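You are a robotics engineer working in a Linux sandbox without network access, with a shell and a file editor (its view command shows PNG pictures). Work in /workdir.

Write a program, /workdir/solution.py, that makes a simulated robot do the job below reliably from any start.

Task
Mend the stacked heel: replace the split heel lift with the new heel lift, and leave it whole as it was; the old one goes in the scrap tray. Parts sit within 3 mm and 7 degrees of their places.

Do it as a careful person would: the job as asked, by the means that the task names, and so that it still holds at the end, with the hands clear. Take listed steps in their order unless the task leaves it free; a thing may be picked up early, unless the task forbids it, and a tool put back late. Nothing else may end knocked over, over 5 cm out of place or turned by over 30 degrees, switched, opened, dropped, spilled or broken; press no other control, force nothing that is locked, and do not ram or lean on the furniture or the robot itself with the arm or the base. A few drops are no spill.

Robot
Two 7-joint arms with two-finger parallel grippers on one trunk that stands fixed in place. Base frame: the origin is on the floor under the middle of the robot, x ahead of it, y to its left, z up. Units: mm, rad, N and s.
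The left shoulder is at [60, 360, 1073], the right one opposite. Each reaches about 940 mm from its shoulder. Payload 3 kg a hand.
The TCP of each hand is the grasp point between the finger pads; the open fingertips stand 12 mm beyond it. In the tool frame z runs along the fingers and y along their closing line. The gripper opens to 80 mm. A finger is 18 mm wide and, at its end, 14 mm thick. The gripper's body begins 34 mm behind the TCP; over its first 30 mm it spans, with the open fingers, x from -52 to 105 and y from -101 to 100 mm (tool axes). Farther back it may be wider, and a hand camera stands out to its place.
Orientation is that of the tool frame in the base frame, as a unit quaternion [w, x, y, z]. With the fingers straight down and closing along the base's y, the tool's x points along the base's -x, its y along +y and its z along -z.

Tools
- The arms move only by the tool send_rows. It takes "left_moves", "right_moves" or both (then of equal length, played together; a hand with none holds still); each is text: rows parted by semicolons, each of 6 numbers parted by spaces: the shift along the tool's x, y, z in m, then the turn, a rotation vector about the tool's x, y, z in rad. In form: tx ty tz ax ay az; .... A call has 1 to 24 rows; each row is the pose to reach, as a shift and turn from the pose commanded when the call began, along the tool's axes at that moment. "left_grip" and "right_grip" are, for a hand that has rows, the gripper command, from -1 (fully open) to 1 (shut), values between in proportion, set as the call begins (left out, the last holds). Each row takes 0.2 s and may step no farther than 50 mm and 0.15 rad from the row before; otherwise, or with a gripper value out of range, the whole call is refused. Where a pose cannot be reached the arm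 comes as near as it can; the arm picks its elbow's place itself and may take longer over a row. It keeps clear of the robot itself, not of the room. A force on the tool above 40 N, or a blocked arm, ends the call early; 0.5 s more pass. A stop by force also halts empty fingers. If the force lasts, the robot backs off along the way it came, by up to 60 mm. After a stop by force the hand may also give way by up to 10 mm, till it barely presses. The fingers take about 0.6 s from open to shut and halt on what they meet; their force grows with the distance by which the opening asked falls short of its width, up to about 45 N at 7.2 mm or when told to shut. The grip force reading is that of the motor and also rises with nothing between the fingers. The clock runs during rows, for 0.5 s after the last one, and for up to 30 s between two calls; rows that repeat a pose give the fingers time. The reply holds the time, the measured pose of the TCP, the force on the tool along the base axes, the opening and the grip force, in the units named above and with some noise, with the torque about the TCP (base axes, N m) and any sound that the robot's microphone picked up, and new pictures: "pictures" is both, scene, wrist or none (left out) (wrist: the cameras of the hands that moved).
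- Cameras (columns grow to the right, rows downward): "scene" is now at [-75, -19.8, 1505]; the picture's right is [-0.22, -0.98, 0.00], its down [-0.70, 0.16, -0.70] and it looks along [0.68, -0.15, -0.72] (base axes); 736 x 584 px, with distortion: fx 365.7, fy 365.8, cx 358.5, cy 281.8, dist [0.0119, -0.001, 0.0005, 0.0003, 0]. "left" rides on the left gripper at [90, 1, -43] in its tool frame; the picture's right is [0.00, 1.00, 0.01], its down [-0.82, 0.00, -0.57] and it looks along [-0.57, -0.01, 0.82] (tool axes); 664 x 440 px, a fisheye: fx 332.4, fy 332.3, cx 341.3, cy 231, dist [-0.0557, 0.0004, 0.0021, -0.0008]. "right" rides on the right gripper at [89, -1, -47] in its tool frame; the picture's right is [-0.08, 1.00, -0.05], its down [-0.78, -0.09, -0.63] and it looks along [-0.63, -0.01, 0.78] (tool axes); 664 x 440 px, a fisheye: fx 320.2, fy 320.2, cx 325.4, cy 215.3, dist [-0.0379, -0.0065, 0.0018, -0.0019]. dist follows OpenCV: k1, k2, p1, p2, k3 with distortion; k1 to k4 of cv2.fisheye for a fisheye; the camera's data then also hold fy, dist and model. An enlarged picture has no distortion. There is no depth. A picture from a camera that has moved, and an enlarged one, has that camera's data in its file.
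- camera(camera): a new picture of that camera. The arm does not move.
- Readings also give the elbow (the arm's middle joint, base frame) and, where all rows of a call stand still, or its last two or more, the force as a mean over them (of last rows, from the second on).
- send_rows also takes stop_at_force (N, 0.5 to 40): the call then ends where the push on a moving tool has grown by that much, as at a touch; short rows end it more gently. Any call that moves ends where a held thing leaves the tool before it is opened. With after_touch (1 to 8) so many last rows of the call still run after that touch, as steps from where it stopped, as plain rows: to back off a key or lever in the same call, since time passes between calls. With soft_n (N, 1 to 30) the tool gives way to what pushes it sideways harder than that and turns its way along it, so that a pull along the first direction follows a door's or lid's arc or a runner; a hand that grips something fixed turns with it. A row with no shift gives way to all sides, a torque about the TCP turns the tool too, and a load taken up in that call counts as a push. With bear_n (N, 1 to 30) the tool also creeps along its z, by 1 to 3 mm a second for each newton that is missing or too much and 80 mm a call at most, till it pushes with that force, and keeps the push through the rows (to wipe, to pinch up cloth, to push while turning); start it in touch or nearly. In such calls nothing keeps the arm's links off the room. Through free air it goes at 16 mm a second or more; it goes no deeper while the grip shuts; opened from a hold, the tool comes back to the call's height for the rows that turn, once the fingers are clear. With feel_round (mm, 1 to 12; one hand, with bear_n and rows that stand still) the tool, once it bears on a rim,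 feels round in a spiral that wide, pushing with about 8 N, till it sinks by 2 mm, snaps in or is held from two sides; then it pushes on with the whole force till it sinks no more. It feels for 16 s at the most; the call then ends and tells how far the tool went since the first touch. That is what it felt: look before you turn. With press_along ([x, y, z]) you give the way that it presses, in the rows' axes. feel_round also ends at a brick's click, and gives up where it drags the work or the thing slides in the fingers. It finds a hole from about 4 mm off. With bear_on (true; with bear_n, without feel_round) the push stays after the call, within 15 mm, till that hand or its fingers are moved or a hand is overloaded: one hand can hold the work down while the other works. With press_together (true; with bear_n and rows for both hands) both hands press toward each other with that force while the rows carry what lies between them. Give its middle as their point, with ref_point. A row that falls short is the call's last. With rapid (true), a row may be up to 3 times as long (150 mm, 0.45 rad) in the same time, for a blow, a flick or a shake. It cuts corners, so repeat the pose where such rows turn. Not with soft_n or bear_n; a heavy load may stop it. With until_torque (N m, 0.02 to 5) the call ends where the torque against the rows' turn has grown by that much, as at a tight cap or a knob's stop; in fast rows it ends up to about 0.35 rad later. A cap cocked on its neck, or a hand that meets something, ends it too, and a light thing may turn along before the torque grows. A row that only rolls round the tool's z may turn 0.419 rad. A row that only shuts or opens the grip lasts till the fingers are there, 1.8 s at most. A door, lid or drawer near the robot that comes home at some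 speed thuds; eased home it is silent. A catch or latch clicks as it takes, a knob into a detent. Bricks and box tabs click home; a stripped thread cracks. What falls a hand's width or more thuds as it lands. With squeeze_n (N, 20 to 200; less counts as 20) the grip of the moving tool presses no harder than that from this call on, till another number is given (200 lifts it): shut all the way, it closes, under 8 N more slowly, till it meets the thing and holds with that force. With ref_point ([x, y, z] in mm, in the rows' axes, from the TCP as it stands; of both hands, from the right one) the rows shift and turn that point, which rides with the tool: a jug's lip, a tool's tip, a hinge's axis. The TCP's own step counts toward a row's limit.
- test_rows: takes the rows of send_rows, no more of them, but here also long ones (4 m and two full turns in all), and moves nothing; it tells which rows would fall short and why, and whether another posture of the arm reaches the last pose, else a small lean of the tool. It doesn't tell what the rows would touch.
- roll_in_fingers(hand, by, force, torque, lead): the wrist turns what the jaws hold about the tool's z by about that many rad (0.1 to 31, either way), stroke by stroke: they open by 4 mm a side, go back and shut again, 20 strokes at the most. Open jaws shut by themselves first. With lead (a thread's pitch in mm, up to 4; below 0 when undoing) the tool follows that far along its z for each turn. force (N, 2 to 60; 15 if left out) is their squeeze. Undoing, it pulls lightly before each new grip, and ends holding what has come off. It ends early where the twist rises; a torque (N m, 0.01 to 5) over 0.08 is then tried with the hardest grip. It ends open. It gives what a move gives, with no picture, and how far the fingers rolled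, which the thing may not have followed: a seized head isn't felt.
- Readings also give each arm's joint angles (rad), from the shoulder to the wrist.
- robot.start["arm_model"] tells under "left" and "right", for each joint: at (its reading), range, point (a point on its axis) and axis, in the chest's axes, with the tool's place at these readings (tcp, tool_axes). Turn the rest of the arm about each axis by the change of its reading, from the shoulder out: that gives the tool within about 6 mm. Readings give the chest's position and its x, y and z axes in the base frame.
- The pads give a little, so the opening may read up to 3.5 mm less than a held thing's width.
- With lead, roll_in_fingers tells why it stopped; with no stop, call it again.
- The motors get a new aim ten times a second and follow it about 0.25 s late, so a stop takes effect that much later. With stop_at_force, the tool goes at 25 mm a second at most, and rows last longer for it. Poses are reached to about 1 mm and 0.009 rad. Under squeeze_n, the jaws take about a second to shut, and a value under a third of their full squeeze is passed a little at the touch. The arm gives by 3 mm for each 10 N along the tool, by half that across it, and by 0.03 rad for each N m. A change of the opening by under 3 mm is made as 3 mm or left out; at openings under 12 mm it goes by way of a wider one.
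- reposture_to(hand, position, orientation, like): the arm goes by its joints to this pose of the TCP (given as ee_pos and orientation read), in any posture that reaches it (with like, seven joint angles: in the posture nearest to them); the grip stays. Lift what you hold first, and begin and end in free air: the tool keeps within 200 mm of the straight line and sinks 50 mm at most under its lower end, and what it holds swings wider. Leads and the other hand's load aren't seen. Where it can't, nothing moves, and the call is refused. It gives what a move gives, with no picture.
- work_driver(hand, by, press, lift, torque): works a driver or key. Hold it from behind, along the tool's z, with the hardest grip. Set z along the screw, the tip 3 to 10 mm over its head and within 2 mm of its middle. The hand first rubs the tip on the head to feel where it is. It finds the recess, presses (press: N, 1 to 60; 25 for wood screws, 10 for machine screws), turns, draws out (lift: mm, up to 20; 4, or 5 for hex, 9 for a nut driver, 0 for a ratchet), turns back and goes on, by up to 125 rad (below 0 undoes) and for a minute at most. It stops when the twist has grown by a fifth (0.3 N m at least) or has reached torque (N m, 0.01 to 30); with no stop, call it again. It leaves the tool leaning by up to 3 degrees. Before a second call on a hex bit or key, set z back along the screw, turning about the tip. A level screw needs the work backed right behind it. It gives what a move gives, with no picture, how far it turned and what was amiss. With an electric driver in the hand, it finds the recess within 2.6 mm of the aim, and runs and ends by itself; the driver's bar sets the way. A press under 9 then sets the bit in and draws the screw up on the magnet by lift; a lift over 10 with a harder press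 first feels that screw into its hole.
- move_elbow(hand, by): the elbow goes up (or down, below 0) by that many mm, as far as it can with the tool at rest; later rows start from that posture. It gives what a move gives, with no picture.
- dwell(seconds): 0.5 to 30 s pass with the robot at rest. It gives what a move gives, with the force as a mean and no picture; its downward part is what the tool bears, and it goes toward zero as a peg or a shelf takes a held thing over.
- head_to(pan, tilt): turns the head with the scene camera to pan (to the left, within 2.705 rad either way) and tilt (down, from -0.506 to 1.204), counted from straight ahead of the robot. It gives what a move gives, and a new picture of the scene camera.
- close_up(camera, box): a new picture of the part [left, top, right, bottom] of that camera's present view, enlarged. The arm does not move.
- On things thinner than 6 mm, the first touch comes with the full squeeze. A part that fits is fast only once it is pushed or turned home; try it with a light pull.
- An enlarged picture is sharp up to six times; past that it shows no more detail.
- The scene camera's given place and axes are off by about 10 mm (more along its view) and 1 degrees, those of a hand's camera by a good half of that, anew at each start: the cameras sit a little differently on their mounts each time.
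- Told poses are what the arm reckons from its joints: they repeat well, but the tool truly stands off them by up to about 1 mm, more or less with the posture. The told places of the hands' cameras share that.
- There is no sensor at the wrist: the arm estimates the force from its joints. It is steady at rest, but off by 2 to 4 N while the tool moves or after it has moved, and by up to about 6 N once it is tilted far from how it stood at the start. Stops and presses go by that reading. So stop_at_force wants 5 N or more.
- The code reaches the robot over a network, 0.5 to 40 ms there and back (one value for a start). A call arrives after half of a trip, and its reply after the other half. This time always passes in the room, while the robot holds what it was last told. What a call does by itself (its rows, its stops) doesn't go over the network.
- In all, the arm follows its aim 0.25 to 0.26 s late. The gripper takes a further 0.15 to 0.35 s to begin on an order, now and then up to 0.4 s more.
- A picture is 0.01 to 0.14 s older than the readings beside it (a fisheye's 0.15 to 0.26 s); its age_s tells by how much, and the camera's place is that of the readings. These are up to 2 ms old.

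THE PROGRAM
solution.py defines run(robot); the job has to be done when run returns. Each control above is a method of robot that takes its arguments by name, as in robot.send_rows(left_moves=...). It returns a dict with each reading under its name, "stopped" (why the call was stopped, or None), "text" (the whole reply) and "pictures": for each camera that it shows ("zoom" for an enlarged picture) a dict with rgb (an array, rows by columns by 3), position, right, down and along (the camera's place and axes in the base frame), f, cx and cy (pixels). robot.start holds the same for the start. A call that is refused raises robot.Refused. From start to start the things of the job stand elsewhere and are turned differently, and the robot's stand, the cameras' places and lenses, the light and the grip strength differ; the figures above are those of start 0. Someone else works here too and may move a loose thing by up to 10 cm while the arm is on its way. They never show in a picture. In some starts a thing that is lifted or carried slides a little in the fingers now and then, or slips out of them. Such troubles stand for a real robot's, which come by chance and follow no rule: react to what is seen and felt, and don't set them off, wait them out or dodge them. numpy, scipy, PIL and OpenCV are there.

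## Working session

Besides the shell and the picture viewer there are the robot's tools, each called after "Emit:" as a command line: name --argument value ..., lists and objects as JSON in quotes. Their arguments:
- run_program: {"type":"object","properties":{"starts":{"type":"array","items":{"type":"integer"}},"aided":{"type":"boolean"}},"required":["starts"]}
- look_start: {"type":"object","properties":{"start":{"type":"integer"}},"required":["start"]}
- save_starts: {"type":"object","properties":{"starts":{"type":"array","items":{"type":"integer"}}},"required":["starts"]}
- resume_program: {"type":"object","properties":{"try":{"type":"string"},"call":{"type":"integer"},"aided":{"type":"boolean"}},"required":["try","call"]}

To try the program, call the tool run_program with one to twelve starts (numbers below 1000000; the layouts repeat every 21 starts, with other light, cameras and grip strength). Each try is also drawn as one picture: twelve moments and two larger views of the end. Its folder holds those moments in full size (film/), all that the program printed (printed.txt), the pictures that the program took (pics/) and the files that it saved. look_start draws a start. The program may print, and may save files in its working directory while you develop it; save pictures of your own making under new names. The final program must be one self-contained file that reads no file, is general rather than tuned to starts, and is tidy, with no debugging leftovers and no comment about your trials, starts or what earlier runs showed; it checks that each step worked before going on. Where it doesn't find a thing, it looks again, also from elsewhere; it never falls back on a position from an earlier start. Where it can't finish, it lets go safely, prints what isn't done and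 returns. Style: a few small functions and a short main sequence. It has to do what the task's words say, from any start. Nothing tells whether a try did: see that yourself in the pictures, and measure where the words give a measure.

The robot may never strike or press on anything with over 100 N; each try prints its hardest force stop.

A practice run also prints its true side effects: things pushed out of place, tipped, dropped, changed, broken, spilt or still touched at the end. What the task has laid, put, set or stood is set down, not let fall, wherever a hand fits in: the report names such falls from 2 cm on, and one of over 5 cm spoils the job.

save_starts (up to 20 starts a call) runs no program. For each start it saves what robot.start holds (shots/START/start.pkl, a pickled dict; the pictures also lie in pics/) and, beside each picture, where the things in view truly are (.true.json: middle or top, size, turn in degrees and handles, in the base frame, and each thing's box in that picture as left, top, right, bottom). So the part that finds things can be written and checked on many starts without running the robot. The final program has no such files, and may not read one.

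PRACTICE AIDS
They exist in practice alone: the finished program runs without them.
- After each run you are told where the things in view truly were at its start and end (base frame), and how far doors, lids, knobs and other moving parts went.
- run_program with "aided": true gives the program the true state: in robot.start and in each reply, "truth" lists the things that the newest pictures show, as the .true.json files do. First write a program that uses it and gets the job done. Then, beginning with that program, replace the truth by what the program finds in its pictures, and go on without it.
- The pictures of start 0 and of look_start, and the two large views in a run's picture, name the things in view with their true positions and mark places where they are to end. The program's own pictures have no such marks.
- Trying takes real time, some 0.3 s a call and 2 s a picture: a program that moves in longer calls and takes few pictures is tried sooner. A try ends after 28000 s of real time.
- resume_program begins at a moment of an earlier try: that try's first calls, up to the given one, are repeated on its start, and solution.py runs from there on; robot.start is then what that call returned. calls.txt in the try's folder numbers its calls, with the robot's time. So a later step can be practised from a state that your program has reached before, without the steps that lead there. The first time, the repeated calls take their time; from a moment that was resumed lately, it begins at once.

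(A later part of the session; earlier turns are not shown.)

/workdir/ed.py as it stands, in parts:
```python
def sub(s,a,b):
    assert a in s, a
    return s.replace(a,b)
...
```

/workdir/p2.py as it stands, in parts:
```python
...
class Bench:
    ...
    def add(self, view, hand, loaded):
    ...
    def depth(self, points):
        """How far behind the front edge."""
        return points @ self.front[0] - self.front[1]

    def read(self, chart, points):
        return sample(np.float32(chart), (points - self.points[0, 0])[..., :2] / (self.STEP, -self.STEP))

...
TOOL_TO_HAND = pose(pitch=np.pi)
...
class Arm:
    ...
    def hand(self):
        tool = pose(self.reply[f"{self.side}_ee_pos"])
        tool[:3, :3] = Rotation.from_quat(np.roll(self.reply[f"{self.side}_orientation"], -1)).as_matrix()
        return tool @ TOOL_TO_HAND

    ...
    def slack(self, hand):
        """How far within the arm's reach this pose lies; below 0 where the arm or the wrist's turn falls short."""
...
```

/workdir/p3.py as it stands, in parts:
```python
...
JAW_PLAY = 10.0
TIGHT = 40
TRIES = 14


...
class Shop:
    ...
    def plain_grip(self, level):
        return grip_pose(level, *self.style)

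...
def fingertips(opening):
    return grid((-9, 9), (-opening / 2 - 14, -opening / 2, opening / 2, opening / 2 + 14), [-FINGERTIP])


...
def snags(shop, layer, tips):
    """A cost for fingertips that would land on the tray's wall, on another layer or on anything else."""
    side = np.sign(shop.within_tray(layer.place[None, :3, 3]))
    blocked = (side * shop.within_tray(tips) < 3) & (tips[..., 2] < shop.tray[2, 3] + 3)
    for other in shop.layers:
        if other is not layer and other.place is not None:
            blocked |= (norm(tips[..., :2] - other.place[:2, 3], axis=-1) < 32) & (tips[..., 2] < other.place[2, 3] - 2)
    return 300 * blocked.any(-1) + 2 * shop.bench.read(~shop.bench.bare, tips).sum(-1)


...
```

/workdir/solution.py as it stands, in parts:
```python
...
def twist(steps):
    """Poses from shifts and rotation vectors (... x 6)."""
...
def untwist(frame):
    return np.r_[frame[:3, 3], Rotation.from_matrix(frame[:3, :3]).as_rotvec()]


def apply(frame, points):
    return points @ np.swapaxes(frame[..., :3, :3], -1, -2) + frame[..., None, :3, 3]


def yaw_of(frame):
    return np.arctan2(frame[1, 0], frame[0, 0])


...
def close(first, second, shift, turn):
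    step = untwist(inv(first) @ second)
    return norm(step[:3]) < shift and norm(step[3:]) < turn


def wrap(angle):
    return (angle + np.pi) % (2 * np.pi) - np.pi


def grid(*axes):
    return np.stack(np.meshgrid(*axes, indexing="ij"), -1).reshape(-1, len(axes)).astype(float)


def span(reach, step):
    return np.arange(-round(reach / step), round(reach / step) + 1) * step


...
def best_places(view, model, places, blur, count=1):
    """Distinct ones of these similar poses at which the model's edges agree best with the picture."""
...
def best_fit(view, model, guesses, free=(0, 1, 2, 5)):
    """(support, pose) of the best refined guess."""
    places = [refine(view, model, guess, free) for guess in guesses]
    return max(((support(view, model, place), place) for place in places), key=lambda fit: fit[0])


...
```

```bash
cd /workdir && sed -n '421,$p' p3.py
```

```text
def choose_grip(shop, layer):
    """The arm and the plainest grip with which there is room to take the layer, and how tight that is."""
    if close(layer.place, shop.seat(layer.level), 5, 0.1):
        return 0, shop.main, shop.plain_grip(layer.level)
    face, options = upper_face(layer.place), [(2 * BLOCKED, None, None)]
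    floor = min(shop.bench.height, lowest(layer.place, layer))
    for arm, quarter, pitch in product(shop.arms, range(4), (0, -0.15, 0.15, -0.3, 0.3, 0.45, 0.6)):
        grip = grip_pose(layer.level, quarter, pitch)
        tips = fingertips(breadth(layer, grip) + JAW_PLAY)
        short = max(floor + 1.5 - apply(face @ grip, tips)[:, 2].min(), 0)
        hand = face @ grip @ pose(short * UP)
        if shop.reaches(arm, hand) and short < 6:
            cost = (0, 14, 6, 14)[quarter - shop.style[0]] + 30 * abs(pitch - shop.style[1]) + 8 * short
            cost += 20 * (arm is not shop.main) + shop.bench.crowding([hand])[0] + snags(shop, layer, apply(hand, tips))
            options.append((cost, arm, inv(layer.place) @ hand))
    return min(options, key=lambda option: option[0])


def way_out(shop, layer):
    """A short shift that takes the layer to the middle of the tray that it lies in, or else toward open bench."""
    bench, point = shop.bench, layer.place[:3, 3]
    if shop.within_tray(point[None])[0] > 0:
        return pose((*(shop.tray[:2, 3] - point[:2]), 0))
    shifts = np.array([(70 * np.cos(a), 70 * np.sin(a), 0) for a in np.radians(np.arange(0, 360, 15))])
    ways = point + shifts[:, None] * np.array([0.6, 0.8, 1.0, 1.3])[:, None]
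    return pose(shifts[np.argmax(bench.read(bench.room(), ways).sum(1) - 0.1 * np.abs(bench.depth(ways) - 120).sum(1))])


def choose_drag(shop, layer):
    """How tight it is to draw the layer along under one open fingertip or two nearly shut ones, and how to do so."""
    face, shift, options = upper_face(layer.place), way_out(shop, layer), [(2 * BLOCKED, None, None, None)]
    for (side, opening), spot in product(((-1, 80), (0, 14), (1, 80)), grid(span(1, 1), span(1, 1), [0])):
        touch = apply(face, 17 * spot[None] / max(norm(spot), 1))[0]
        starts = np.array([pose(touch, yaw, pitch, -0.1 * side) @ pose((-9 * np.sign(pitch), -47 * side, FINGERTIP))
                           for yaw, pitch in grid(np.radians(np.arange(0, 360, 7.5)), (0, -0.3, 0.35, 0.7, 0.95))])
        cramp = [shop.bench.crowding(hands) + 4 * shop.bench.intrusion(hands)
                 + snags(shop, layer, apply(hands, fingertips(opening))) // 300 * 300 for hands in (starts, shift @ starts)]
        for start, cost in zip(starts, np.max(cramp, 0)):
            if shop.reaches(shop.main, start) and shop.main.slack(shift @ start) > 0:
                options.append((cost + 10 * abs(start[2, 0]) + 6 * spot.any() + 2 * abs(side), start, shift, opening))
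    return min(options, key=lambda option: option[0])


def parking_spot(shop, arm, grip):
    """A pose for the held layer on bare bench, where the working hand can take it with the plain grip."""
    bench, main, plain = shop.bench, shop.main, shop.plain_grip(0)
    room, points = bench.room()[::5, ::5], bench.points[::5, ::5]
    for other in shop.layers:
        if other.place is not None:
            room = np.minimum(room, norm(points[..., :2] - other.place[:2, 3], axis=2) - 35)
    spots, costs, now, later = [], [], arm.coordinates(arm.hand)[6], main.coordinates(shop.heel @ plain)[6]
    for (point, free), yaw in product(zip(points[room > 48], room[room > 48]), np.arange(8) * np.pi / 4):
        spot = pose(point + THICK * UP, yaw_of(shop.heel) + yaw)
        slack = min(main.slack(spot @ plain), arm.slack(spot @ grip))
        if slack > 15:
            turn = abs(arm.coordinates(spot @ grip)[6] - now) + abs(main.coordinates(spot @ plain)[6] - later)
            spots.append(spot)
            costs.append(norm(point[:2] - shop.heel[:2, 3]) / 40 + turn + 10 * ((inv(shop.heel) @ spot)[0, 3] > 0)
                         + max(60 - free, 0) / 3 + (max(190 - bench.depth(point), 0) / 35) ** 2 + max(60 - slack, 0) / 20)
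    if spots:
        costs = costs + bench.crowding(spots @ plain) + bench.crowding(spots @ grip)
    return cheapest(spots, costs, "there is no free spot on the bench")


def tray_pose(shop, arm, body):
    """A hand pose that sets these points of its own on the tray's floor, leaning only as far as it has to."""
    hands, costs = [], []
    leans = sorted(grid(span(0.6, 0.15), span(0.6, 0.15), [0]), key=norm)
    for lean, yaw in product(leans, np.radians(np.arange(0, 360, 15))):
        if norm(lean) > 0.7 or 60 * norm(lean) > min(costs, default=BLOCKED):
            break
        hand = twist(np.r_[0, 0, 0, lean]) @ pose(yaw=yaw)
        low, high = apply(hand, body).min(0), apply(hand, body).max(0)
        middle, play = (low + high)[:2] / 2, (TRAY - 6 - high + low)[:2] / 2 - 3.5
        for shift in grid(span(1, 0.5), span(1, 0.5)) * play if play.min() > 0 else []:
            goal = shop.tray @ pose((*(shift - middle), TRAY_FLOOR - TRAY[2] - low[2])) @ hand
            if shop.reaches(arm, goal):
                hands.append(goal)
                costs.append(60 * norm(lean) + 30 * abs(hand[2, 1]) + 2 * max(9 - (play - np.abs(shift)).min(), 0)
                             + abs(wrap(yaw_of(goal) - yaw_of(arm.hand))) + shop.bench.crowding([goal])[0])
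    return cheapest(hands, costs, "the hand can't get into the tray")


# ---------------------------------------------------------------- handling layers

def confirm(arm, layer, place, enough=GOOD_FIT):
    """The layer's exact pose, provided that it still lies at this place."""
    layer.place = look_again(arm, layer, place, enough=enough)
    if layer.place is None or not close(layer.place, place, 15, 0.15):
        raise Miss(f"the {layer.name} does not lie as expected")
    return layer.place


def check_held(arm, layer):
    if not arm.loaded:
        raise Miss(f"the {layer.name} slipped out of the fingers")


def drag(shop, start, shift, opening):
    """Press lightly on what lies under the fingertips at this pose, and draw it along."""
    arm = shop.main
    arm.jaws(opening)
    shop.travel(arm, raised(start, 12))
    arm.feel(raised(start, -8), 6)
    arm.go(shift @ raised(arm.hand, -2.5), 4, stop_at_force=18)
    arm.rise(shop.clear_z)
    arm.jaws(80)


def grasp(shop, arm, layer, hand):
    """Feel down to this hand pose and shut the jaws on the layer."""
    if arm.feel(hand, 8) > 4:
        shop.bench.bumps.append(hand)
        raise Miss(f"a finger met something beside the {layer.name}")
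    arm.jaws(0, 0.7 if arm.reply["stopped"] else 0)
    shop.last_spot = layer.place[:3, 3]
    arm.grip, layer.place, layer.laid = inv(layer.place) @ arm.hand, None, False
    if not arm.loaded or abs(arm.opening - breadth(layer, arm.grip)) > 6:
        arm.jaws(80)
        raise Miss(f"the fingers missed the {layer.name}")


def loosen(shop, tip):
    """Pull the tip off its tight seat by its breast and back, where the pads hold best, and leave it on the pins."""
    arm = shop.main
    hand = max((shop.heel @ grip_pose(TIP_LEVEL, quarter, 0) for quarter in (1, 3)),
               key=lambda hand: np.cos(yaw_of(hand) - arm.bearing(hand[:3, 3])))
    arm.jaws(length(TIP_LEVEL) + 14)
    shop.travel(arm, raised(hand, 15))
    grasp(shop, arm, tip, raised(hand, -2))
    arm.move(raised(arm.hand, 15), 3)
    arm.feel(raised(hand, -0.5), 8)
    let_go(shop, arm, tip, arm.opening + 16)


def pick(shop, layer):
    """Take the layer from its place; gives the arm that holds it."""
    cost, arm, grip = choose_grip(shop, layer)
    print("# grip", round(cost, 1), arm and arm.side, arm and show(grip))
    if cost > TIGHT and layer.place[2, 3] < shop.bench.height + 2 * THICK:
        drag_cost, start, shift, opening = choose_drag(shop, layer)
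        print("# drag", round(drag_cost, 1), opening and (show(start), show(shift), opening))
        if drag_cost + TIGHT < min(cost, BLOCKED):
            shop.last_spot, layer.place = (shift @ layer.place)[:3, 3], None
            drag(shop, start, shift, opening)
            raise Miss(f"the {layer.name} had to be drawn into the open first")
    if cost >= BLOCKED:
        raise Miss(f"no hand can get at the {layer.name}")
    place, shop.last_spot = layer.place, layer.place[:3, 3]
    if not arm.calibrated:
        place = calibrate(arm, *circle_round(shop, arm, layer.model, place), layer.model, place[2, 3])
    arm.jaws(breadth(layer, grip) + JAW_PLAY)
    shop.travel(arm, raised(place @ grip, 60))
    place = confirm(arm, layer, place)
    shop.descend(arm, place @ grip @ pose(15 * UP))
    place = confirm(arm, layer, place, 0.48)
    if close(place, shop.seat(layer.level), 2, 0.05):
        shop.heel = shop.heel @ twist(untwist(inv(shop.seat(layer.level)) @ place) * (0.4, 0.4, 0, 0, 0, 0.4))
    grasp(shop, arm, layer, place @ grip)
    on_pins = norm(place[:2, 3] - shop.heel[:2, 3]) < 35
    arm.move(raised(arm.hand, 18 + on_pins * (shop.heel[2, 3] - place[2, 3])), 4)
    check_held(arm, layer)
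    return arm


def let_go(shop, arm, layer, opening):
    """Release the layer where it bears, back off, and see how it lies."""
    check_held(arm, layer)
    place = arm.hand @ inv(arm.grip)
    shop.last_spot, layer.laid, layer.tight = place[:3, 3], True, False
    arm.jaws(opening, 1.5)
    arm.move(raised(arm.hand, 65), 15)
    layer.place = look_again(arm, layer, levelled(place))


def set_down(shop, arm, layer, hand, opening):
    """Carry the held layer to this hand pose, less what it has slid, and lower it until it bears."""
    place = hand @ inv(arm.grip)
    shop.carry(arm, raised(hand, 35))
    if arm.calibrated:
        look_in_hand(arm, layer)
    hand = raised(hand, lowest(place, layer) - lowest(hand @ inv(arm.grip), layer))
    shop.descend(arm, raised(hand, 12))
    if arm.feel(raised(hand, -1.5), 8) > 9 and arm.loaded:
        shop.bench.bumps.append(hand)
        raise Miss(f"the {layer.name} met something before it was down")
    let_go(shop, arm, layer, opening)


def hand_over(shop, giver, layer):
    """Turn the layer over by passing it to the other hand, which takes it crosswise from its other face."""
    def aside(arm):
        return pose(point + (-50, 0.55 * arm.shoulder[1], 0), arm.mid_turn)

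    taker = shop.other(giver)
    points = [np.array((x, y, shop.clear_z + 40)) for x, y in ((730, 0), (620, 220), (620, -220))]
    point = max(points, key=shop.bench.depth)
    shop.travel(giver, aside(giver))
    giver.move(pose(point, roll=2 * giver.mid_turn) @ pose(yaw=giver.mid_turn))
    if not look_in_hand(giver, layer):
        raise Miss(f"the {layer.name} can't be made out in the hand")
    place, across = giver.hand @ inv(giver.grip), abs(giver.grip[1, 1]) > 0.7
    takes = [place @ grip_pose(layer.level, quarter + across, 0) @ pose(-UP) for quarter in (0, 2)]
    take = min(takes, key=lambda hand: abs(taker.coordinates(hand)[6]))
    taker.jaws(80)
    for hand in (aside(taker), take @ pose(90 * UP), take @ pose(30 * UP)):
        taker.move(hand)
    if taker.go(take, 4, stop_at_force=12):
        taker.jaws(0)
    taker.grip = inv(place) @ taker.hand
    keeper, free = (taker, giver) if taker.loaded else (giver, taker)
    free.jaws(80)
    free.move(free.hand @ pose(90 * UP), 15)
    free.move(aside(free))
    shop.travel(keeper, pose(point, keeper.bearing(point) + keeper.mid_turn))


def park(shop, arm, layer):
    """Set the held layer down on the bench, or first turn it the right way up."""
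    if arm.grip[2, 2] < 0:
        hand_over(shop, arm, layer)
    else:
        set_down(shop, arm, layer, parking_spot(shop, arm, arm.grip) @ arm.grip, arm.opening + 16)


def ready_tray(shop, layer):
    """Draw the tray a little nearer if the hand could not lay the layer in it where it stands."""
    arm, middle = shop.main, shop.tray[:3, 3]
    with suppress(Miss):
        tray_pose(shop, arm, 1.1 * handful(layer, shop.plain_grip(layer.level)))
        return
    way = pose(yaw=arm.bearing(middle))[:3, 0] + shop.bench.front[0]
    try:
        drag(shop, tray_pose(shop, arm, fingertips(14)), pose(-33 * way / norm(way)), 14)
    except Miss as why:
        shop.recover(why)
    locate_tray(shop, search(shop, middle))


def scrap(shop, arm, layer):
    """Lay the held layer in the tray, which is looked at again afterwards."""
    try:
        set_down(shop, arm, layer, tray_pose(shop, arm, handful(layer, arm.grip)), arm.opening + 8)
    finally:
        locate_tray(shop, search(shop, shop.tray[:3, 3]))


def thread(arm, entry, depth):
    """Feel the held layer on to the pins, which it meets at the hand pose `entry`, and slide it down them."""
    arm.move(raised(entry, 4), 3, stop_at_force=8)
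    if arm.feel(raised(entry, -5), 10) > 3.5 and arm.loaded:
        arm.send([arm.aim] * 2, bear_n=10, feel_round=3)
    for force in (10, 14, 18):
        left = arm.hand[2, 3] - entry[2, 3] + depth
        if arm.loaded and 1.8 < left < depth - 1:
            arm.feel(raised(entry, 4 - depth - 0.7 * force), force)
    if arm.loaded and entry[2, 3] - arm.hand[2, 3] < 2.5:
        raise Miss("the holes did not find the pins")


def stack(shop, arm, layer):
    """Put the held layer on the heel; one that sits awkwardly in the hand is set down to be taken anew."""
    def sits_well():
        return arm is shop.main and close(arm.grip, shop.plain_grip(layer.level), 12, 0.36) and arm.slack(entry @ arm.grip) > 0

    entry = raised(shop.heel, THICK - PINS_BELOW_TOP)
    if sits_well():
        shop.carry(arm, raised(entry, 12) @ arm.grip)
    if not (sits_well() and look_in_hand(arm, layer) and sits_well()):
        return park(shop, arm, layer)
    thread(arm, entry @ arm.grip, entry[2, 3] - shop.seat(layer.level)[2, 3])
    return let_go(shop, arm, layer, arm.opening + 16)


def is_parked(shop, layer):
    return layer.place[2, 3] < shop.bench.height + 50


def is_scrapped(shop, layer):
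    corners = apply(inv(shop.tray) @ layer.place, layer.model[:, 0])
    return (np.abs(corners[:, :2]) < TRAY[:2] / 2 + 2).all() and corners[:, 2].max() < 2


def is_stacked(shop, layer):
    proud = 2.5 if layer.level == TIP_LEVEL else 0.0
    return close(layer.place, raised(shop.seat(layer.level), proud), 2.5 + proud, 0.1)


def bring(shop, layer, put, is_done):
    """Pick and put a layer until it is seen where it should be."""
    for _ in range(TRIES):
        if shop.holder is None and layer.place is None:
            layer.place = shop.persist(locate, layer)
        if layer.laid and is_done(shop, layer):
            return
        try:
            if layer.tight and shop.holder is None and is_stacked(shop, layer):
                loosen(shop, layer)
            else:
                put(shop, shop.holder or pick(shop, layer), layer)
        except Miss as why:
            shop.recover(why)
    raise Miss(f"could not {put.__name__} the {layer.name}")


def press_home(shop):
    for force in (28, 32, 35):
        height = press_top(shop, force)
        print("# pressed", height - shop.heel[2, 3])
        if height < shop.heel[2, 3] + 0.45:
            return
    raise Miss("the rubber tip did not go home")


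def check_scrap(shop, layer):
    """See that the layer still lies in the tray, and put it back if not."""
    locate_tray(shop, search(shop, shop.tray[:3, 3]))
    shop.last_spot, layer.place = layer.place[:3, 3], look_again(shop.main, layer, layer.place)
    bring(shop, layer, scrap, is_scrapped)


def leave(shop):
    """Lower what is still held until it bears, let go of it, and take the hands out of the way."""
    arm = shop.holder
    if arm:
        with suppress(Miss):
            shop.travel(arm, raised(parking_spot(shop, arm, np.eye(4)), 40))
        arm.feel(raised(arm.hand, shop.bench.height - arm.hand[2, 3]), 8)
        arm.jaws(80, 1.5)
    for arm in shop.arms:
        with suppress(Miss):
            if arm.calibrated:
                shop.stow(arm)


# ---------------------------------------------------------------- the job

def mend(shop):
    level = shop.persist(measure_heel)
    upper = [Layer(f"lift {k + 1}", k, shop.seat(k)) for k in range(level + 1, TIP_LEVEL)]
    upper.append(Layer("rubber tip", TIP_LEVEL, shop.heel, tight=True))
    split, new = Layer("split lift", level, shop.seat(level)), Layer("new lift", level)
    shop.layers = [*upper, split, new]
    shop.persist(survey, new)
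    ready_tray(shop, split)
    for layer in reversed(upper):
        bring(shop, layer, park, is_parked)
    bring(shop, split, scrap, is_scrapped)
    for layer in (new, *upper):
        bring(shop, layer, stack, is_stacked)
    shop.persist(press_home)
    shop.persist(check_scrap, split)


def run(robot):
    shop = Shop(robot)
    try:
        mend(shop)
        print("The heel is mended.")
    except (Miss, robot.Refused) as why:
        print(f"The heel is not mended: {why}")
    finally:
        leave(shop)
```

```bash
cd /workdir && cat > final.py <<'EOF'
import re, ast, builtins
text = "".join(open(f).read() for f in ("p1.py", "p2.py", "p3.py"))
lines = [l for l in text.split("\n") if not re.match(r'\s*print\("#', l)]
text = "\n".join(lines).rstrip("\n") + "\n"
open("solution.py", "w").write(text)
tree = ast.parse(text)
defs = set()
for n in ast.walk(tree):
    if isinstance(n, (ast.FunctionDef, ast.ClassDef)): defs.add(n.name)
    if isinstance(n, (ast.Import, ast.ImportFrom)): defs |= {(a.asname or a.name) for a in n.names}
for n in tree.body:
    if isinstance(n, ast.Assign):
        defs |= {x.id for t in n.targets for x in ast.walk(t) if isinstance(x, ast.Name)}
used = {n.id for n in ast.walk(tree) if isinstance(n, ast.Name) and isinstance(n.ctx, ast.Load)} | {n.attr for n in ast.walk(tree) if isinstance(n, ast.Attribute)}
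print("unused:", sorted(defs - used))
stored = {n.id for n in ast.walk(tree) if isinstance(n, ast.Name) and not isinstance(n.ctx, ast.Load)} | {n.arg for n in ast.walk(tree) if isinstance(n, ast.arg)}
print("undefined:", sorted({n.id for n in ast.walk(tree) if isinstance(n, ast.Name)} - stored - defs - set(dir(builtins))))
for f in ast.walk(tree):
    if isinstance(f, ast.FunctionDef):
        s = {n.id for n in ast.walk(f) if isinstance(n, ast.Name) and not isinstance(n.ctx, ast.Load)} | {a.arg for a in f.args.args}
        l = {n.id for n in ast.walk(f) if isinstance(n, ast.Name) and isinstance(n.ctx, ast.Load)}
        if s - l - {"_", "self"}: print("unused local", f.name, s - l)
print("long:", [(i + 1, len(l)) for i, l in enumerate(text.split("\n")) if len(l) > 120])
print(len(text.split("\n")), "lines")
EOF
python3 final.py; python3 -c "import solution"; grep -n "print\|show(" solution.py
```

```text
unused: ['__init__', 'run']
undefined: []
long: [(472, 121), (570, 122), (577, 121), (808, 126), (985, 125), (1082, 124), (1104, 122), (1307, 127)]
1406 lines
742:        print(f"Trying again: {why}")
1401:        print("The heel is mended.")
1403:        print(f"The heel is not mended: {why}")
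```

```bash
cd /workdir && cat ed.py && for n in 472 570 577 808 985 1082 1104 1307; do sed -n "${n}p" solution.py; done
```

```text
def sub(s,a,b):
    assert a in s, a
    return s.replace(a,b)
def between(s,a,b,new):
    i=s.index(a); j=s.index(b,i); return s[:i]+new+s[j:]
        """A cost for each hand pose: a little for space not seen empty, a lot for the shoe, the bench or a past bump."""
        return np.r_[hand[:3, 3], lean.as_rotvec(), middle + wrap(yaw_of(lean.inv().as_matrix() @ hand[:3, :3]) - middle)]
        rows = [untwist(TOOL_TO_HAND @ inv(self.aim) @ hand @ TOOL_TO_HAND) / (1e3, 1e3, 1e3, 1, 1, 1) for hand in hands]
    for turn, aside, height in ((0, 0, 70), (0, 70, 40), (1.3, 0, 30), (0, -70, 110), (0, 0, 0), (-0.8, 0, 70), (-1.4, 0, 0)):
        slid = hand @ twist(grid(span(12, 1.5), [0], span(9, 1.5), span(0.2, 0.067), span(0.5, 0.0625), [0])) @ inv(arm.grip)
                 + snags(shop, layer, apply(hands, fingertips(opening))) // 300 * 300 for hands in (starts, shift @ starts)]
                         + max(60 - free, 0) / 3 + (max(190 - bench.depth(point), 0) / 35) ** 2 + max(60 - slack, 0) / 20)
        return arm is shop.main and close(arm.grip, shop.plain_grip(layer.level), 12, 0.36) and arm.slack(entry @ arm.grip) > 0
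```

```bash
cd /workdir && cat > e1.py <<'EOF'
from ed import *
s=open('p2.py').read()
s=sub(s,'"""A cost for each hand pose: a little for space not seen empty, a lot for the shoe, the bench or a past bump."""',
 '"""A cost for each hand pose: small for space not seen empty, large for the shoe, the bench or a past bump."""')
s=sub(s,'''        return np.r_[hand[:3, 3], lean.as_rotvec(), middle + wrap(yaw_of(lean.inv().as_matrix() @ hand[:3, :3]) - middle)]
''','''        turn = yaw_of(lean.inv().as_matrix() @ hand[:3, :3])
        return np.r_[hand[:3, 3], lean.as_rotvec(), middle + wrap(turn - middle)]
''')
s=sub(s,'''        rows = [untwist(TOOL_TO_HAND @ inv(self.aim) @ hand @ TOOL_TO_HAND) / (1e3, 1e3, 1e3, 1, 1, 1) for hand in hands]
''','''        steps = TOOL_TO_HAND @ inv(self.aim) @ np.array(hands) @ TOOL_TO_HAND
        rows = [untwist(step) / (1e3, 1e3, 1e3, 1, 1, 1) for step in steps]
''')
open('p2.py','w').write(s)
s=open('p3.py').read()
s=sub(s,'''    for turn, aside, height in ((0, 0, 70), (0, 70, 40), (1.3, 0, 30), (0, -70, 110), (0, 0, 0), (-0.8, 0, 70), (-1.4, 0, 0)):
''','''    stops = (0, 0, 70), (0, 70, 40), (1.3, 0, 30), (0, -70, 110), (0, 0, 0), (-0.8, 0, 70), (-1.4, 0, 0)
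    for turn, aside, height in stops:
''')
s=sub(s,'''        slid = hand @ twist(grid(span(12, 1.5), [0], span(9, 1.5), span(0.2, 0.067), span(0.5, 0.0625), [0])) @ inv(arm.grip)
        fit, found = best_fit(view, layer.model, [found, *best_places(view, layer.model, slid, 0.6, 8)], range(6))
''','''        slides = twist(grid(span(12, 1.5), [0], span(9, 1.5), span(0.2, 0.067), span(0.5, 0.0625), [0]))
        guesses = best_places(view, layer.model, hand @ slides @ inv(arm.grip), 0.6, 8)
        fit, found = best_fit(view, layer.model, [found, *guesses], range(6))
''')
s=sub(s,'''                 + snags(shop, layer, apply(hands, fingertips(opening))) // 300 * 300 for hands in (starts, shift @ starts)]
''','''                 + SNAG * (snags(shop, layer, apply(hands, fingertips(opening))) >= SNAG)
                 for hands in (starts, shift @ starts)]
''')
s=sub(s,'return 300 * blocked.any(-1)','return SNAG * blocked.any(-1)')
s=sub(s,'TIGHT = 40\n','TIGHT = 40\nSNAG = 300\n')
s=sub(s,'''            spots.append(spot)
            costs.append(norm(point[:2] - shop.heel[:2, 3]) / 40 + turn + 10 * ((inv(shop.heel) @ spot)[0, 3] > 0)
                         + max(60 - free, 0) / 3 + (max(190 - bench.depth(point), 0) / 35) ** 2 + max(60 - slack, 0) / 20)
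''','''            way = norm(point[:2] - shop.heel[:2, 3]) / 40 + turn + 10 * ((inv(shop.heel) @ spot)[0, 3] > 0)
            brink = (max(190 - bench.depth(point), 0) / 35) ** 2
            spots.append(spot)
            costs.append(way + brink + max(60 - free, 0) / 3 + max(60 - slack, 0) / 20)
''')
s=sub(s,'''        return arm is shop.main and close(arm.grip, shop.plain_grip(layer.level), 12, 0.36) and arm.slack(entry @ arm.grip) > 0
''','''        plain = close(arm.grip, shop.plain_grip(layer.level), 12, 0.36)
        return arm is shop.main and plain and arm.slack(entry @ arm.grip) > 0
''')
open('p3.py','w').write(s)
EOF
python3 e1.py && python3 final.py && python3 -c "import solution" && cp solution.py keep_final_a.py
```

```text
unused: ['__init__', 'run']
undefined: []
long: []
1414 lines
```

Emit:
run_program --starts '[2001,2002,2003,2004,2005,2006,2007,2008,2009,2010]'

```text
start 2001: the program ran to its end; ended at 498 s after 216 calls; force stops 0; side effects: none; picture: runs/043_start2001/film.png
truly, at the start (base frame, mm): heel lift middle [692.0, -344.0, 829.0], turned -96.0 degrees; new heel lift middle [718.0, 60.0, 739.0], turned 146.0 degrees; heel lift middle [692.0, -345.0, 849.0], turned -96.0 degrees; heel lift middle [692.0, -346.0, 859.0], turned -96.0 degrees; rubber heel tip middle [692.0, -347.0, 869.0], turned -96.0 degrees; split heel lift middle [692.0, -344.0, 839.0], turned -96.0 degrees; heel scrap top [636.0, -654.0, 723.0], turned -84.0 degrees; scrap tray middle [636.0, -654.0, 732.0], turned -84.0 degrees; lift rest middle [723.0, 56.0, 726.0], turned -91.0 degrees
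truly, at the end (base frame, mm): heel lift middle [692.0, -343.0, 829.0], turned -96.0 degrees; new heel lift middle [692.0, -344.0, 839.0], turned -96.0 degrees; heel lift middle [692.0, -345.0, 849.0], turned -96.0 degrees; heel lift middle [692.0, -346.0, 859.0], turned -96.0 degrees; rubber heel tip middle [692.0, -347.0, 869.0], turned -97.0 degrees; split heel lift middle [632.0, -666.0, 728.0], turned 51.0 degrees; heel scrap top [636.0, -654.0, 723.0], turned -84.0 degrees
truly, parts that move: battery charger switch slides from 0 (shut) to 14 (open) mm: 0 at the start, 0 to 0 on the way, 0 at the end; bobble remover power slides from 0 (shut) to 14 (open) mm: -0 at the start, -0 to -0 on the way, -0 at the end; cell charger lid turns from 0 (shut) to 105 (open) degrees: 94.2 at the start, 94.2 to 94.2 on the way, 94.2 at the end
The heel is mended.

start 2002: the program ran to its end; ended at 554 s after 237 calls; force stops 0; side effects: none; picture: runs/043_start2002/film.png
truly, at the start (base frame, mm): heel lift middle [662.0, -345.0, 833.0], turned -96.0 degrees; new heel lift middle [687.0, 23.0, 743.0], turned -143.0 degrees; heel lift middle [662.0, -347.0, 853.0], turned -96.0 degrees; heel lift middle [662.0, -348.0, 863.0], turned -96.0 degrees; rubber heel tip middle [662.0, -349.0, 874.0], turned -96.0 degrees; split heel lift middle [662.0, -346.0, 843.0], turned -96.0 degrees; heel scrap top [616.0, -579.0, 727.0], turned -74.0 degrees; scrap tray middle [616.0, -579.0, 736.0], turned -74.0 degrees; lift rest middle [688.0, 24.0, 731.0], turned -143.0 degrees
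truly, at the end (base frame, mm): heel lift middle [662.0, -345.0, 833.0], turned -96.0 degrees; new heel lift middle [662.0, -346.0, 843.0], turned -96.0 degrees; heel lift middle [662.0, -347.0, 853.0], turned -96.0 degrees; heel lift middle [662.0, -347.0, 863.0], turned -96.0 degrees; rubber heel tip middle [662.0, -349.0, 874.0], turned -96.0 degrees; split heel lift middle [624.0, -606.0, 732.0], turned 123.0 degrees; heel scrap top [616.0, -579.0, 727.0], turned -74.0 degrees; scrap tray middle [616.0, -579.0, 736.0], turned -74.0 degrees
truly, parts that move: battery charger switch slides from 0 (shut) to 14 (open) mm: 0 at the start, 0 to 0 on the way, 0 at the end; bobble remover power slides from 0 (shut) to 14 (open) mm: -0 at the start, -0 to -0 on the way, -0 at the end; cell charger lid turns from 0 (shut) to 105 (open) degrees: 96.3 at the start, 96.3 to 96.3 on the way, 96.3 at the end; cordless clothes steamer power slides from 0 (shut) to 14 (open) mm: 0 at the start, 0 to 0 on the way, 0 at the end
The heel is mended.

start 2003: the program ran to its end; ended at 505 s after 215 calls; force stops 0; side effects: none; picture: runs/043_start2003/film.png
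truly, at the start (base frame, mm): heel lift middle [368.0, -787.0, 828.0], turned -133.0 degrees; new heel lift middle [581.0, -485.0, 738.0], turned -90.0 degrees; heel lift middle [367.0, -789.0, 848.0], turned -133.0 degrees; heel lift middle [366.0, -789.0, 858.0], turned -133.0 degrees; rubber heel tip middle [366.0, -790.0, 869.0], turned -133.0 degrees; split heel lift middle [368.0, -788.0, 838.0], turned -133.0 degrees; heel scrap top [165.0, -955.0, 722.0], turned -160.0 degrees; scrap tray middle [165.0, -955.0, 731.0], turned -160.0 degrees; rechargeable cell middle [208.0, -1030.0, 744.0], turned -152.0 degrees; rechargeable cell middle [192.0, -1084.0, 744.0], turned -88.0 degrees
truly, at the end (base frame, mm): heel lift middle [369.0, -787.0, 828.0], turned -133.0 degrees; new heel lift middle [368.0, -788.0, 838.0], turned -133.0 degrees; heel lift middle [367.0, -789.0, 848.0], turned -133.0 degrees; heel lift middle [366.0, -790.0, 858.0], turned -133.0 degrees; rubber heel tip middle [366.0, -790.0, 869.0], turned -133.0 degrees; split heel lift middle [150.0, -954.0, 727.0], turned -25.0 degrees; heel scrap top [165.0, -955.0, 722.0], turned -160.0 degrees; lift rest middle [601.0, -479.0, 726.0], turned -117.0 degrees
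truly, parts that move: battery charger switch slides from 0 (shut) to 14 (open) mm: 0 at the start, 0 to 0 on the way, 0 at the end; bobble remover power slides from 0 (shut) to 14 (open) mm: -0 at the start, -0 to -0 on the way, -0 at the end; punch lever turns from 0 (shut) to 35 (open) degrees: -0 at the start, -0 to -0 on the way, -0 at the end; cordless clothes steamer power slides from 0 (shut) to 14 (open) mm: 0 at the start, 0 to 0 on the way, 0 at the end; cell charger lid turns from 0 (shut) to 105 (open) degrees: 105 at the start, 105 to 105 on the way, 105 at the end; label printer print button slides from 0 (shut) to 3 (open) mm: -0 at the start, -0 to -0 on the way, -0 at the end
The heel is mended.

start 2004: the program ran to its end; ended at 530 s after 234 calls; force stops 0; side effects: none; picture: runs/043_start2004/film.png
truly, at the start (base frame, mm): heel lift middle [702.0, -312.0, 835.0], turned -91.0 degrees; new heel lift middle [638.0, 5.0, 745.0], turned -115.0 degrees; heel lift middle [702.0, -314.0, 855.0], turned -91.0 degrees; heel lift middle [702.0, -315.0, 865.0], turned -91.0 degrees; rubber heel tip middle [702.0, -316.0, 875.0], turned -91.0 degrees; split heel lift middle [702.0, -313.0, 845.0], turned -91.0 degrees; heel scrap top [696.0, -551.0, 729.0], turned -97.0 degrees
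truly, at the end (base frame, mm): heel lift middle [702.0, -312.0, 835.0], turned -91.0 degrees; new heel lift middle [702.0, -313.0, 845.0], turned -91.0 degrees; heel lift middle [702.0, -314.0, 855.0], turned -91.0 degrees; heel lift middle [702.0, -315.0, 865.0], turned -91.0 degrees; rubber heel tip middle [702.0, -316.0, 875.0], turned -91.0 degrees; split heel lift middle [691.0, -580.0, 734.0], turned 84.0 degrees; heel scrap top [696.0, -551.0, 729.0], turned -97.0 degrees
truly, parts that move: cordless clothes steamer power slides from 0 (shut) to 14 (open) mm: 0 at the start, 0 to 0 on the way, 0 at the end; battery charger switch slides from 0 (shut) to 14 (open) mm: 0 at the start, 0 to 0 on the way, 0 at the end; bobble remover power slides from 0 (shut) to 14 (open) mm: 0 at the start, 0 to 0 on the way, 0 at the end; cell charger lid turns from 0 (shut) to 105 (open) degrees: 105 at the start, 105 to 105 on the way, 105 at the end
The heel is mended.

start 2005: the program ran to its end; ended at 251 s after 125 calls; force stops 0; side effects: none; picture: runs/043_start2005/film.png
truly, at the start (base frame, mm): heel lift middle [732.0, -177.0, 837.0], turned -83.0 degrees; new heel lift middle [589.0, 170.0, 747.0], turned -112.0 degrees; heel lift middle [732.0, -178.0, 857.0], turned -83.0 degrees; heel lift middle [732.0, -179.0, 867.0], turned -83.0 degrees; rubber heel tip middle [732.0, -180.0, 878.0], turned -83.0 degrees; split heel lift middle [732.0, -178.0, 847.0], turned -83.0 degrees; heel scrap top [695.0, -419.0, 731.0], turned -95.0 degrees; lift rest middle [589.0, 170.0, 735.0], turned -112.0 degrees; mobile phone middle [788.0, 120.0, 731.0], turned -41.0 degrees; steamer filler cap middle [1010.0, 50.0, 899.0], turned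 -87.0 degrees
truly, at the end (base frame, mm): heel lift middle [732.0, -177.0, 837.0], turned -83.0 degrees; new heel lift middle [589.0, 170.0, 747.0], turned -112.0 degrees; heel lift middle [732.0, -178.0, 857.0], turned -83.0 degrees; heel lift middle [732.0, -179.0, 867.0], turned -83.0 degrees; rubber heel tip middle [732.0, -180.0, 878.0], turned -83.0 degrees; split heel lift middle [732.0, -178.0, 847.0], turned -83.0 degrees; heel scrap top [695.0, -419.0, 731.0], turned -95.0 degrees
truly, parts that move: battery charger switch slides from 0 (shut) to 14 (open) mm: 0 at the start, 0 to 0 on the way, 0 at the end; bobble remover power slides from 0 (shut) to 14 (open) mm: -0 at the start, -0 to -0 on the way, -0 at the end; cell charger lid turns from 0 (shut) to 105 (open) degrees: 96.4 at the start, 96.4 to 96.4 on the way, 96.4 at the end
Trying again: the scrap tray was not found
Trying again: the scrap tray was not found
The heel is not mended: the scrap tray was not found

start 2006: the program ran to its end; ended at 682 s after 298 calls; force stops 0; side effects: none; picture: runs/043_start2006/film.png
truly, at the start (base frame, mm): heel lift middle [756.0, -240.0, 820.0], turned -87.0 degrees; new heel lift middle [706.0, 52.0, 730.0], turned 124.0 degrees; heel lift middle [756.0, -242.0, 840.0], turned -87.0 degrees; heel lift middle [756.0, -243.0, 850.0], turned -87.0 degrees; rubber heel tip middle [756.0, -244.0, 861.0], turned -87.0 degrees; split heel lift middle [756.0, -241.0, 830.0], turned -87.0 degrees; heel scrap top [789.0, -497.0, 714.0], turned -84.0 degrees; lift rest middle [712.0, 37.0, 718.0], turned -80.0 degrees; mobile phone middle [877.0, 85.0, 714.0], turned 38.0 degrees; bobble remover power middle [995.0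, 99.0, 787.0], slid to -0.0 (shut 0.0, open 14.0); coin middle [899.0, 209.0, 712.0], turned -41.0 degrees; coin middle [927.0, 198.0, 712.0], turned -10.0 degrees; leather tab middle [867.0, 309.0, 712.0], turned -84.0 degrees; coin middle [943.0, 155.0, 712.0], turned -121.0 degrees; coin middle [900.0, 273.0, 712.0], turned -71.0 degrees; scooter battery middle [897.0, -116.0, 762.0], turned -45.0 degrees
truly, at the end (base frame, mm): heel lift middle [756.0, -240.0, 820.0], turned -87.0 degrees; new heel lift middle [756.0, -241.0, 830.0], turned -87.0 degrees; heel lift middle [756.0, -243.0, 840.0], turned -87.0 degrees; heel lift middle [756.0, -243.0, 850.0], turned -87.0 degrees; rubber heel tip middle [756.0, -244.0, 861.0], turned -87.0 degrees; split heel lift middle [790.0, -526.0, 719.0], turned 67.0 degrees; heel scrap top [789.0, -497.0, 714.0], turned -84.0 degrees
truly, parts that move: bobble remover power slides from 0 (shut) to 14 (open) mm: -0 at the start, -0 to -0 on the way, -0 at the end; battery charger switch slides from 0 (shut) to 14 (open) mm: 0 at the start, 0 to 0 on the way, 0 at the end; cell charger lid turns from 0 (shut) to 105 (open) degrees: 95.8 at the start, 95.8 to 95.8 on the way, 95.8 at the end
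Trying again: the right hand did not arrive (stopped in row 8 (right hand): the held thing left the tool; the commanded pose is now the measured one)
Trying again: the right hand did not arrive (stopped in row 5 (right hand): the held thing left the tool; the commanded pose is now the measured one)
Trying again: the right hand did not arrive (stopped in row 4 (right hand): the held thing left the tool; the commanded pose is now the measured one)
The heel is mended.

start 2007: the program ran to its end; ended at 481 s after 209 calls; force stops 0; side effects: none; picture: runs/043_start2007/film.png
truly, at the start (base frame, mm): heel lift middle [729.0, -321.0, 836.0], turned -94.0 degrees; new heel lift middle [686.0, -658.0, 745.0], turned -60.0 degrees; heel lift middle [729.0, -323.0, 855.0], turned -94.0 degrees; heel lift middle [729.0, -324.0, 865.0], turned -94.0 degrees; rubber heel tip middle [729.0, -325.0, 876.0], turned -94.0 degrees; split heel lift middle [729.0, -322.0, 845.0], turned -94.0 degrees; heel scrap top [657.0, 37.0, 729.0], turned -100.0 degrees; scrap tray middle [657.0, 37.0, 738.0], turned -100.0 degrees; mobile phone middle [855.0, -45.0, 729.0], turned -50.0 degrees
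truly, at the end (base frame, mm): heel lift middle [729.0, -321.0, 835.0], turned -94.0 degrees; new heel lift middle [729.0, -322.0, 845.0], turned -94.0 degrees; heel lift middle [729.0, -323.0, 855.0], turned -94.0 degrees; heel lift middle [728.0, -324.0, 865.0], turned -94.0 degrees; rubber heel tip middle [729.0, -325.0, 876.0], turned -94.0 degrees; split heel lift middle [649.0, 40.0, 734.0], turned -11.0 degrees; heel scrap top [657.0, 37.0, 729.0], turned -100.0 degrees
truly, parts that move: battery charger switch slides from 0 (shut) to 14 (open) mm: 0 at the start, 0 to 0 on the way, 0 at the end; bobble remover power slides from 0 (shut) to 14 (open) mm: -0 at the start, -0 to -0 on the way, -0 at the end; cell charger lid turns from 0 (shut) to 105 (open) degrees: 99.4 at the start, 99.4 to 99.4 on the way, 99.4 at the end
The heel is mended.

start 2008: the program ran to its end; ended at 605 s after 264 calls; force stops 0; side effects: none; picture: runs/043_start2008/film.png
truly, at the start (base frame, mm): heel lift middle [716.0, -283.0, 825.0], turned -91.0 degrees; new heel lift middle [705.0, 116.0, 734.0], turned -53.0 degrees; heel lift middle [716.0, -285.0, 845.0], turned -91.0 degrees; heel lift middle [716.0, -286.0, 855.0], turned -91.0 degrees; rubber heel tip middle [716.0, -287.0, 865.0], turned -91.0 degrees; split heel lift middle [716.0, -284.0, 835.0], turned -91.0 degrees; heel scrap top [628.0, -612.0, 719.0], turned -104.0 degrees; lift rest middle [725.0, 103.0, 722.0], turned -67.0 degrees; scooter battery middle [853.0, -188.0, 766.0], turned -98.0 degrees; steamer filler cap middle [995.0, -64.0, 886.0], turned -76.0 degrees; mobile phone middle [880.0, 37.0, 719.0], turned -26.0 degrees
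truly, at the end (base frame, mm): heel lift middle [716.0, -283.0, 825.0], turned -91.0 degrees; new heel lift middle [716.0, -284.0, 835.0], turned -91.0 degrees; heel lift middle [716.0, -285.0, 845.0], turned -90.0 degrees; heel lift middle [716.0, -286.0, 855.0], turned -90.0 degrees; rubber heel tip middle [716.0, -287.0, 865.0], turned -91.0 degrees; split heel lift middle [625.0, -615.0, 724.0], turned -15.0 degrees; heel scrap top [628.0, -612.0, 719.0], turned -104.0 degrees
truly, parts that move: battery charger switch slides from 0 (shut) to 14 (open) mm: 0 at the start, 0 to 0 on the way, 0 at the end; cell charger lid turns from 0 (shut) to 105 (open) degrees: 94.8 at the start, 94.8 to 94.8 on the way, 94.8 at the end; bobble remover power slides from 0 (shut) to 14 (open) mm: -0 at the start, -0 to -0 on the way, -0 at the end; label printer print button slides from 0 (shut) to 3 (open) mm: -0 at the start, -0 to -0 on the way, -0 at the end
Trying again: the right hand did not arrive (stopped in row 12 (right hand): the held thing left the tool; the commanded pose is now the measured one)
Trying again: the right hand did not arrive (stopped in row 11 (right hand): the held thing left the tool; the commanded pose is now the measured one)
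The heel is mended.

start 2009: the program ran to its end; ended at 576 s after 252 calls; force stops 0; side effects: none; picture: runs/043_start2009/film.png
truly, at the start (base frame, mm): heel lift middle [745.0, -246.0, 824.0], turned -87.0 degrees; new heel lift middle [636.0, 46.0, 733.0], turned -115.0 degrees; heel lift middle [746.0, -248.0, 844.0], turned -87.0 degrees; heel lift middle [746.0, -249.0, 854.0], turned -87.0 degrees; rubber heel tip middle [746.0, -250.0, 864.0], turned -87.0 degrees; split heel lift middle [746.0, -247.0, 834.0], turned -87.0 degrees; heel scrap top [669.0, -601.0, 718.0], turned -77.0 degrees; lift rest middle [636.0, 46.0, 721.0], turned -115.0 degrees; scooter battery middle [841.0, -152.0, 765.0], turned -72.0 degrees; mobile phone middle [826.0, 53.0, 718.0], turned 16.0 degrees; scrap tray middle [669.0, -601.0, 727.0], turned -77.0 degrees; bobble remover power middle [976.0, 60.0, 790.0], slid to -0.0 (shut 0.0, open 14.0); steamer filler cap middle [1045.0, -18.0, 885.0], turned -54.0 degrees
truly, at the end (base frame, mm): heel lift middle [746.0, -246.0, 824.0], turned -87.0 degrees; new heel lift middle [746.0, -247.0, 834.0], turned -87.0 degrees; heel lift middle [746.0, -248.0, 844.0], turned -87.0 degrees; heel lift middle [746.0, -249.0, 854.0], turned -87.0 degrees; rubber heel tip middle [746.0, -250.0, 864.0], turned -87.0 degrees; split heel lift middle [668.0, -585.0, 723.0], turned -122.0 degrees; heel scrap top [669.0, -601.0, 718.0], turned -77.0 degrees
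truly, parts that move: bobble remover power slides from 0 (shut) to 14 (open) mm: -0 at the start, -0 to -0 on the way, -0 at the end; battery charger switch slides from 0 (shut) to 14 (open) mm: 0 at the start, 0 to 0 on the way, 0 at the end; cell charger lid turns from 0 (shut) to 105 (open) degrees: 102.4 at the start, 102.4 to 102.4 on the way, 102.4 at the end
Trying again: the new lift slipped out of the fingers
The heel is mended.

start 2010: the program ran to its end; ended at 496 s after 215 calls; force stops 0; side effects: none; picture: runs/043_start2010/film.png
truly, at the start (base frame, mm): heel lift middle [721.0, -269.0, 828.0], turned -85.0 degrees; new heel lift middle [699.0, -653.0, 737.0], turned -136.0 degrees; heel lift middle [721.0, -270.0, 847.0], turned -85.0 degrees; heel lift middle [721.0, -271.0, 857.0], turned -85.0 degrees; rubber heel tip middle [721.0, -272.0, 868.0], turned -85.0 degrees; split heel lift middle [721.0, -270.0, 838.0], turned -85.0 degrees; heel scrap top [656.0, 42.0, 722.0], turned -79.0 degrees; scrap tray middle [656.0, 42.0, 731.0], turned -79.0 degrees
truly, at the end (base frame, mm): heel lift middle [720.0, -268.0, 828.0], turned -85.0 degrees; new heel lift middle [721.0, -269.0, 838.0], turned -85.0 degrees; heel lift middle [721.0, -270.0, 847.0], turned -85.0 degrees; heel lift middle [721.0, -272.0, 857.0], turned -85.0 degrees; rubber heel tip middle [721.0, -272.0, 868.0], turned -85.0 degrees; split heel lift middle [649.0, 54.0, 727.0], turned -34.0 degrees; heel scrap top [656.0, 42.0, 722.0], turned -79.0 degrees
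truly, parts that move: battery charger switch slides from 0 (shut) to 14 (open) mm: 0 at the start, 0 to 0 on the way, 0 at the end; bobble remover power slides from 0 (shut) to 14 (open) mm: -0 at the start, -0 to -0 on the way, -0 at the end; cell charger lid turns from 0 (shut) to 105 (open) degrees: 101 at the start, 101 to 101 on the way, 101 at the end
The heel is mended.
```

```bash
cd /workdir; ls runs/043_start2005 runs/043_start2005/pics | head -150; cat mont.py; cat data.py | head -60
```

```text
runs/043_start2005:
calls.txt
film
film.png
pics
printed.txt
solution.py

runs/043_start2005/pics:
000_left.json
000_left.png
000_right.json
000_right.png
000_scene.json
000_scene.png
004_right.json
004_right.png
005_zoom.json
005_zoom.png
008_zoom.json
008_zoom.png
010_zoom.json
010_zoom.png
013_zoom.json
013_zoom.png
015_zoom.json
015_zoom.png
018_zoom.json
018_zoom.png
020_zoom.json
020_zoom.png
023_zoom.json
023_zoom.png
024_right.json
024_right.png
035_right.json
035_right.png
038_right.json
038_right.png
040_right.json
040_right.png
042_right.json
042_right.png
045_right.json
045_right.png
047_right.json
047_right.png
050_right.json
050_right.png
052_right.json
052_right.png
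055_right.json
055_right.png
057_right.json
057_right.png
060_right.json
060_right.png
062_right.json
062_right.png
065_right.json
065_right.png
067_right.json
067_right.png
069_right.json
069_right.png
072_right.json
072_right.png
074_right.json
074_right.png
077_right.json
077_right.png
079_right.json
079_right.png
081_right.json
081_right.png
084_right.json
084_right.png
086_right.json
086_right.png
089_right.json
089_right.png
091_right.json
091_right.png
093_right.json
093_right.png
096_right.json
096_right.png
098_right.json
098_right.png
100_right.json
100_right.png
103_right.json
103_right.png
105_right.json
105_right.png
107_right.json
107_right.png
109_right.json
109_right.png
112_right.json
112_right.png
114_right.json
114_right.png
116_right.json
116_right.png
119_right.json
119_right.png
121_right.json
121_right.png
123_right.json
123_right.png
126_right.json
126_right.png
128_right.json
128_right.png
130_right.json
130_right.png
132_right.json
132_right.png
135_right.json
135_right.png
137_right.json
137_right.png
139_right.json
139_right.png
142_right.json
142_right.png
144_right.json
144_right.png
146_right.json
146_right.png
148_right.json
148_right.png
import sys
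from PIL import Image
def mont(files,out,cols=2,scale=1):
    ims=[Image.open(f).convert('RGB') for f in files]
    w=int(max(i.width for i in ims)*scale);h=int(max(i.height for i in ims)*scale)
    rows=(len(ims)+cols-1)//cols
    M=Image.new('RGB',(w*cols,h*rows))
    for k,i in enumerate(ims):
        M.paste(i.resize((int(i.width*scale),int(i.height*scale)),Image.LANCZOS),((k%cols)*w,(k//cols)*h))
    M.save(out)
if __name__=='__main__':
    mont(sys.argv[4:],sys.argv[1],int(sys.argv[2]),float(sys.argv[3]))
import json,glob,pickle,numpy as np
from PIL import Image
from lib0 import rot_of
def loadpic(png):
    d=json.load(open(png[:-4]+'.json'))
    d={k:(np.array(v) if isinstance(v,list) else v) for k,v in d.items()}
    d['rgb']=np.array(Image.open(png).convert('RGB')); d['file']=png; return d
def loadrun(run):
    """list of (name,tag,kw,reply) with pictures filled in"""
    log=pickle.load(open(run+'/log.pkl','rb'))
    files={c:sorted(glob.glob(f'{run}/pics/*_{c}.png'),key=lambda f:int(f.split('/')[-1].split('_')[0])) for c in ['scene','left','right','zoom']}
    now=0
    for n,t,kw,r in log:
        now=r.setdefault('t',now)
        for c in r['pictures']:
            if not files[c]: continue
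            f=files[c].pop(0); r['pictures'][c]['rgb']=np.array(Image.open(f).convert('RGB')); r['pictures'][c]['file']=f
    return log
```

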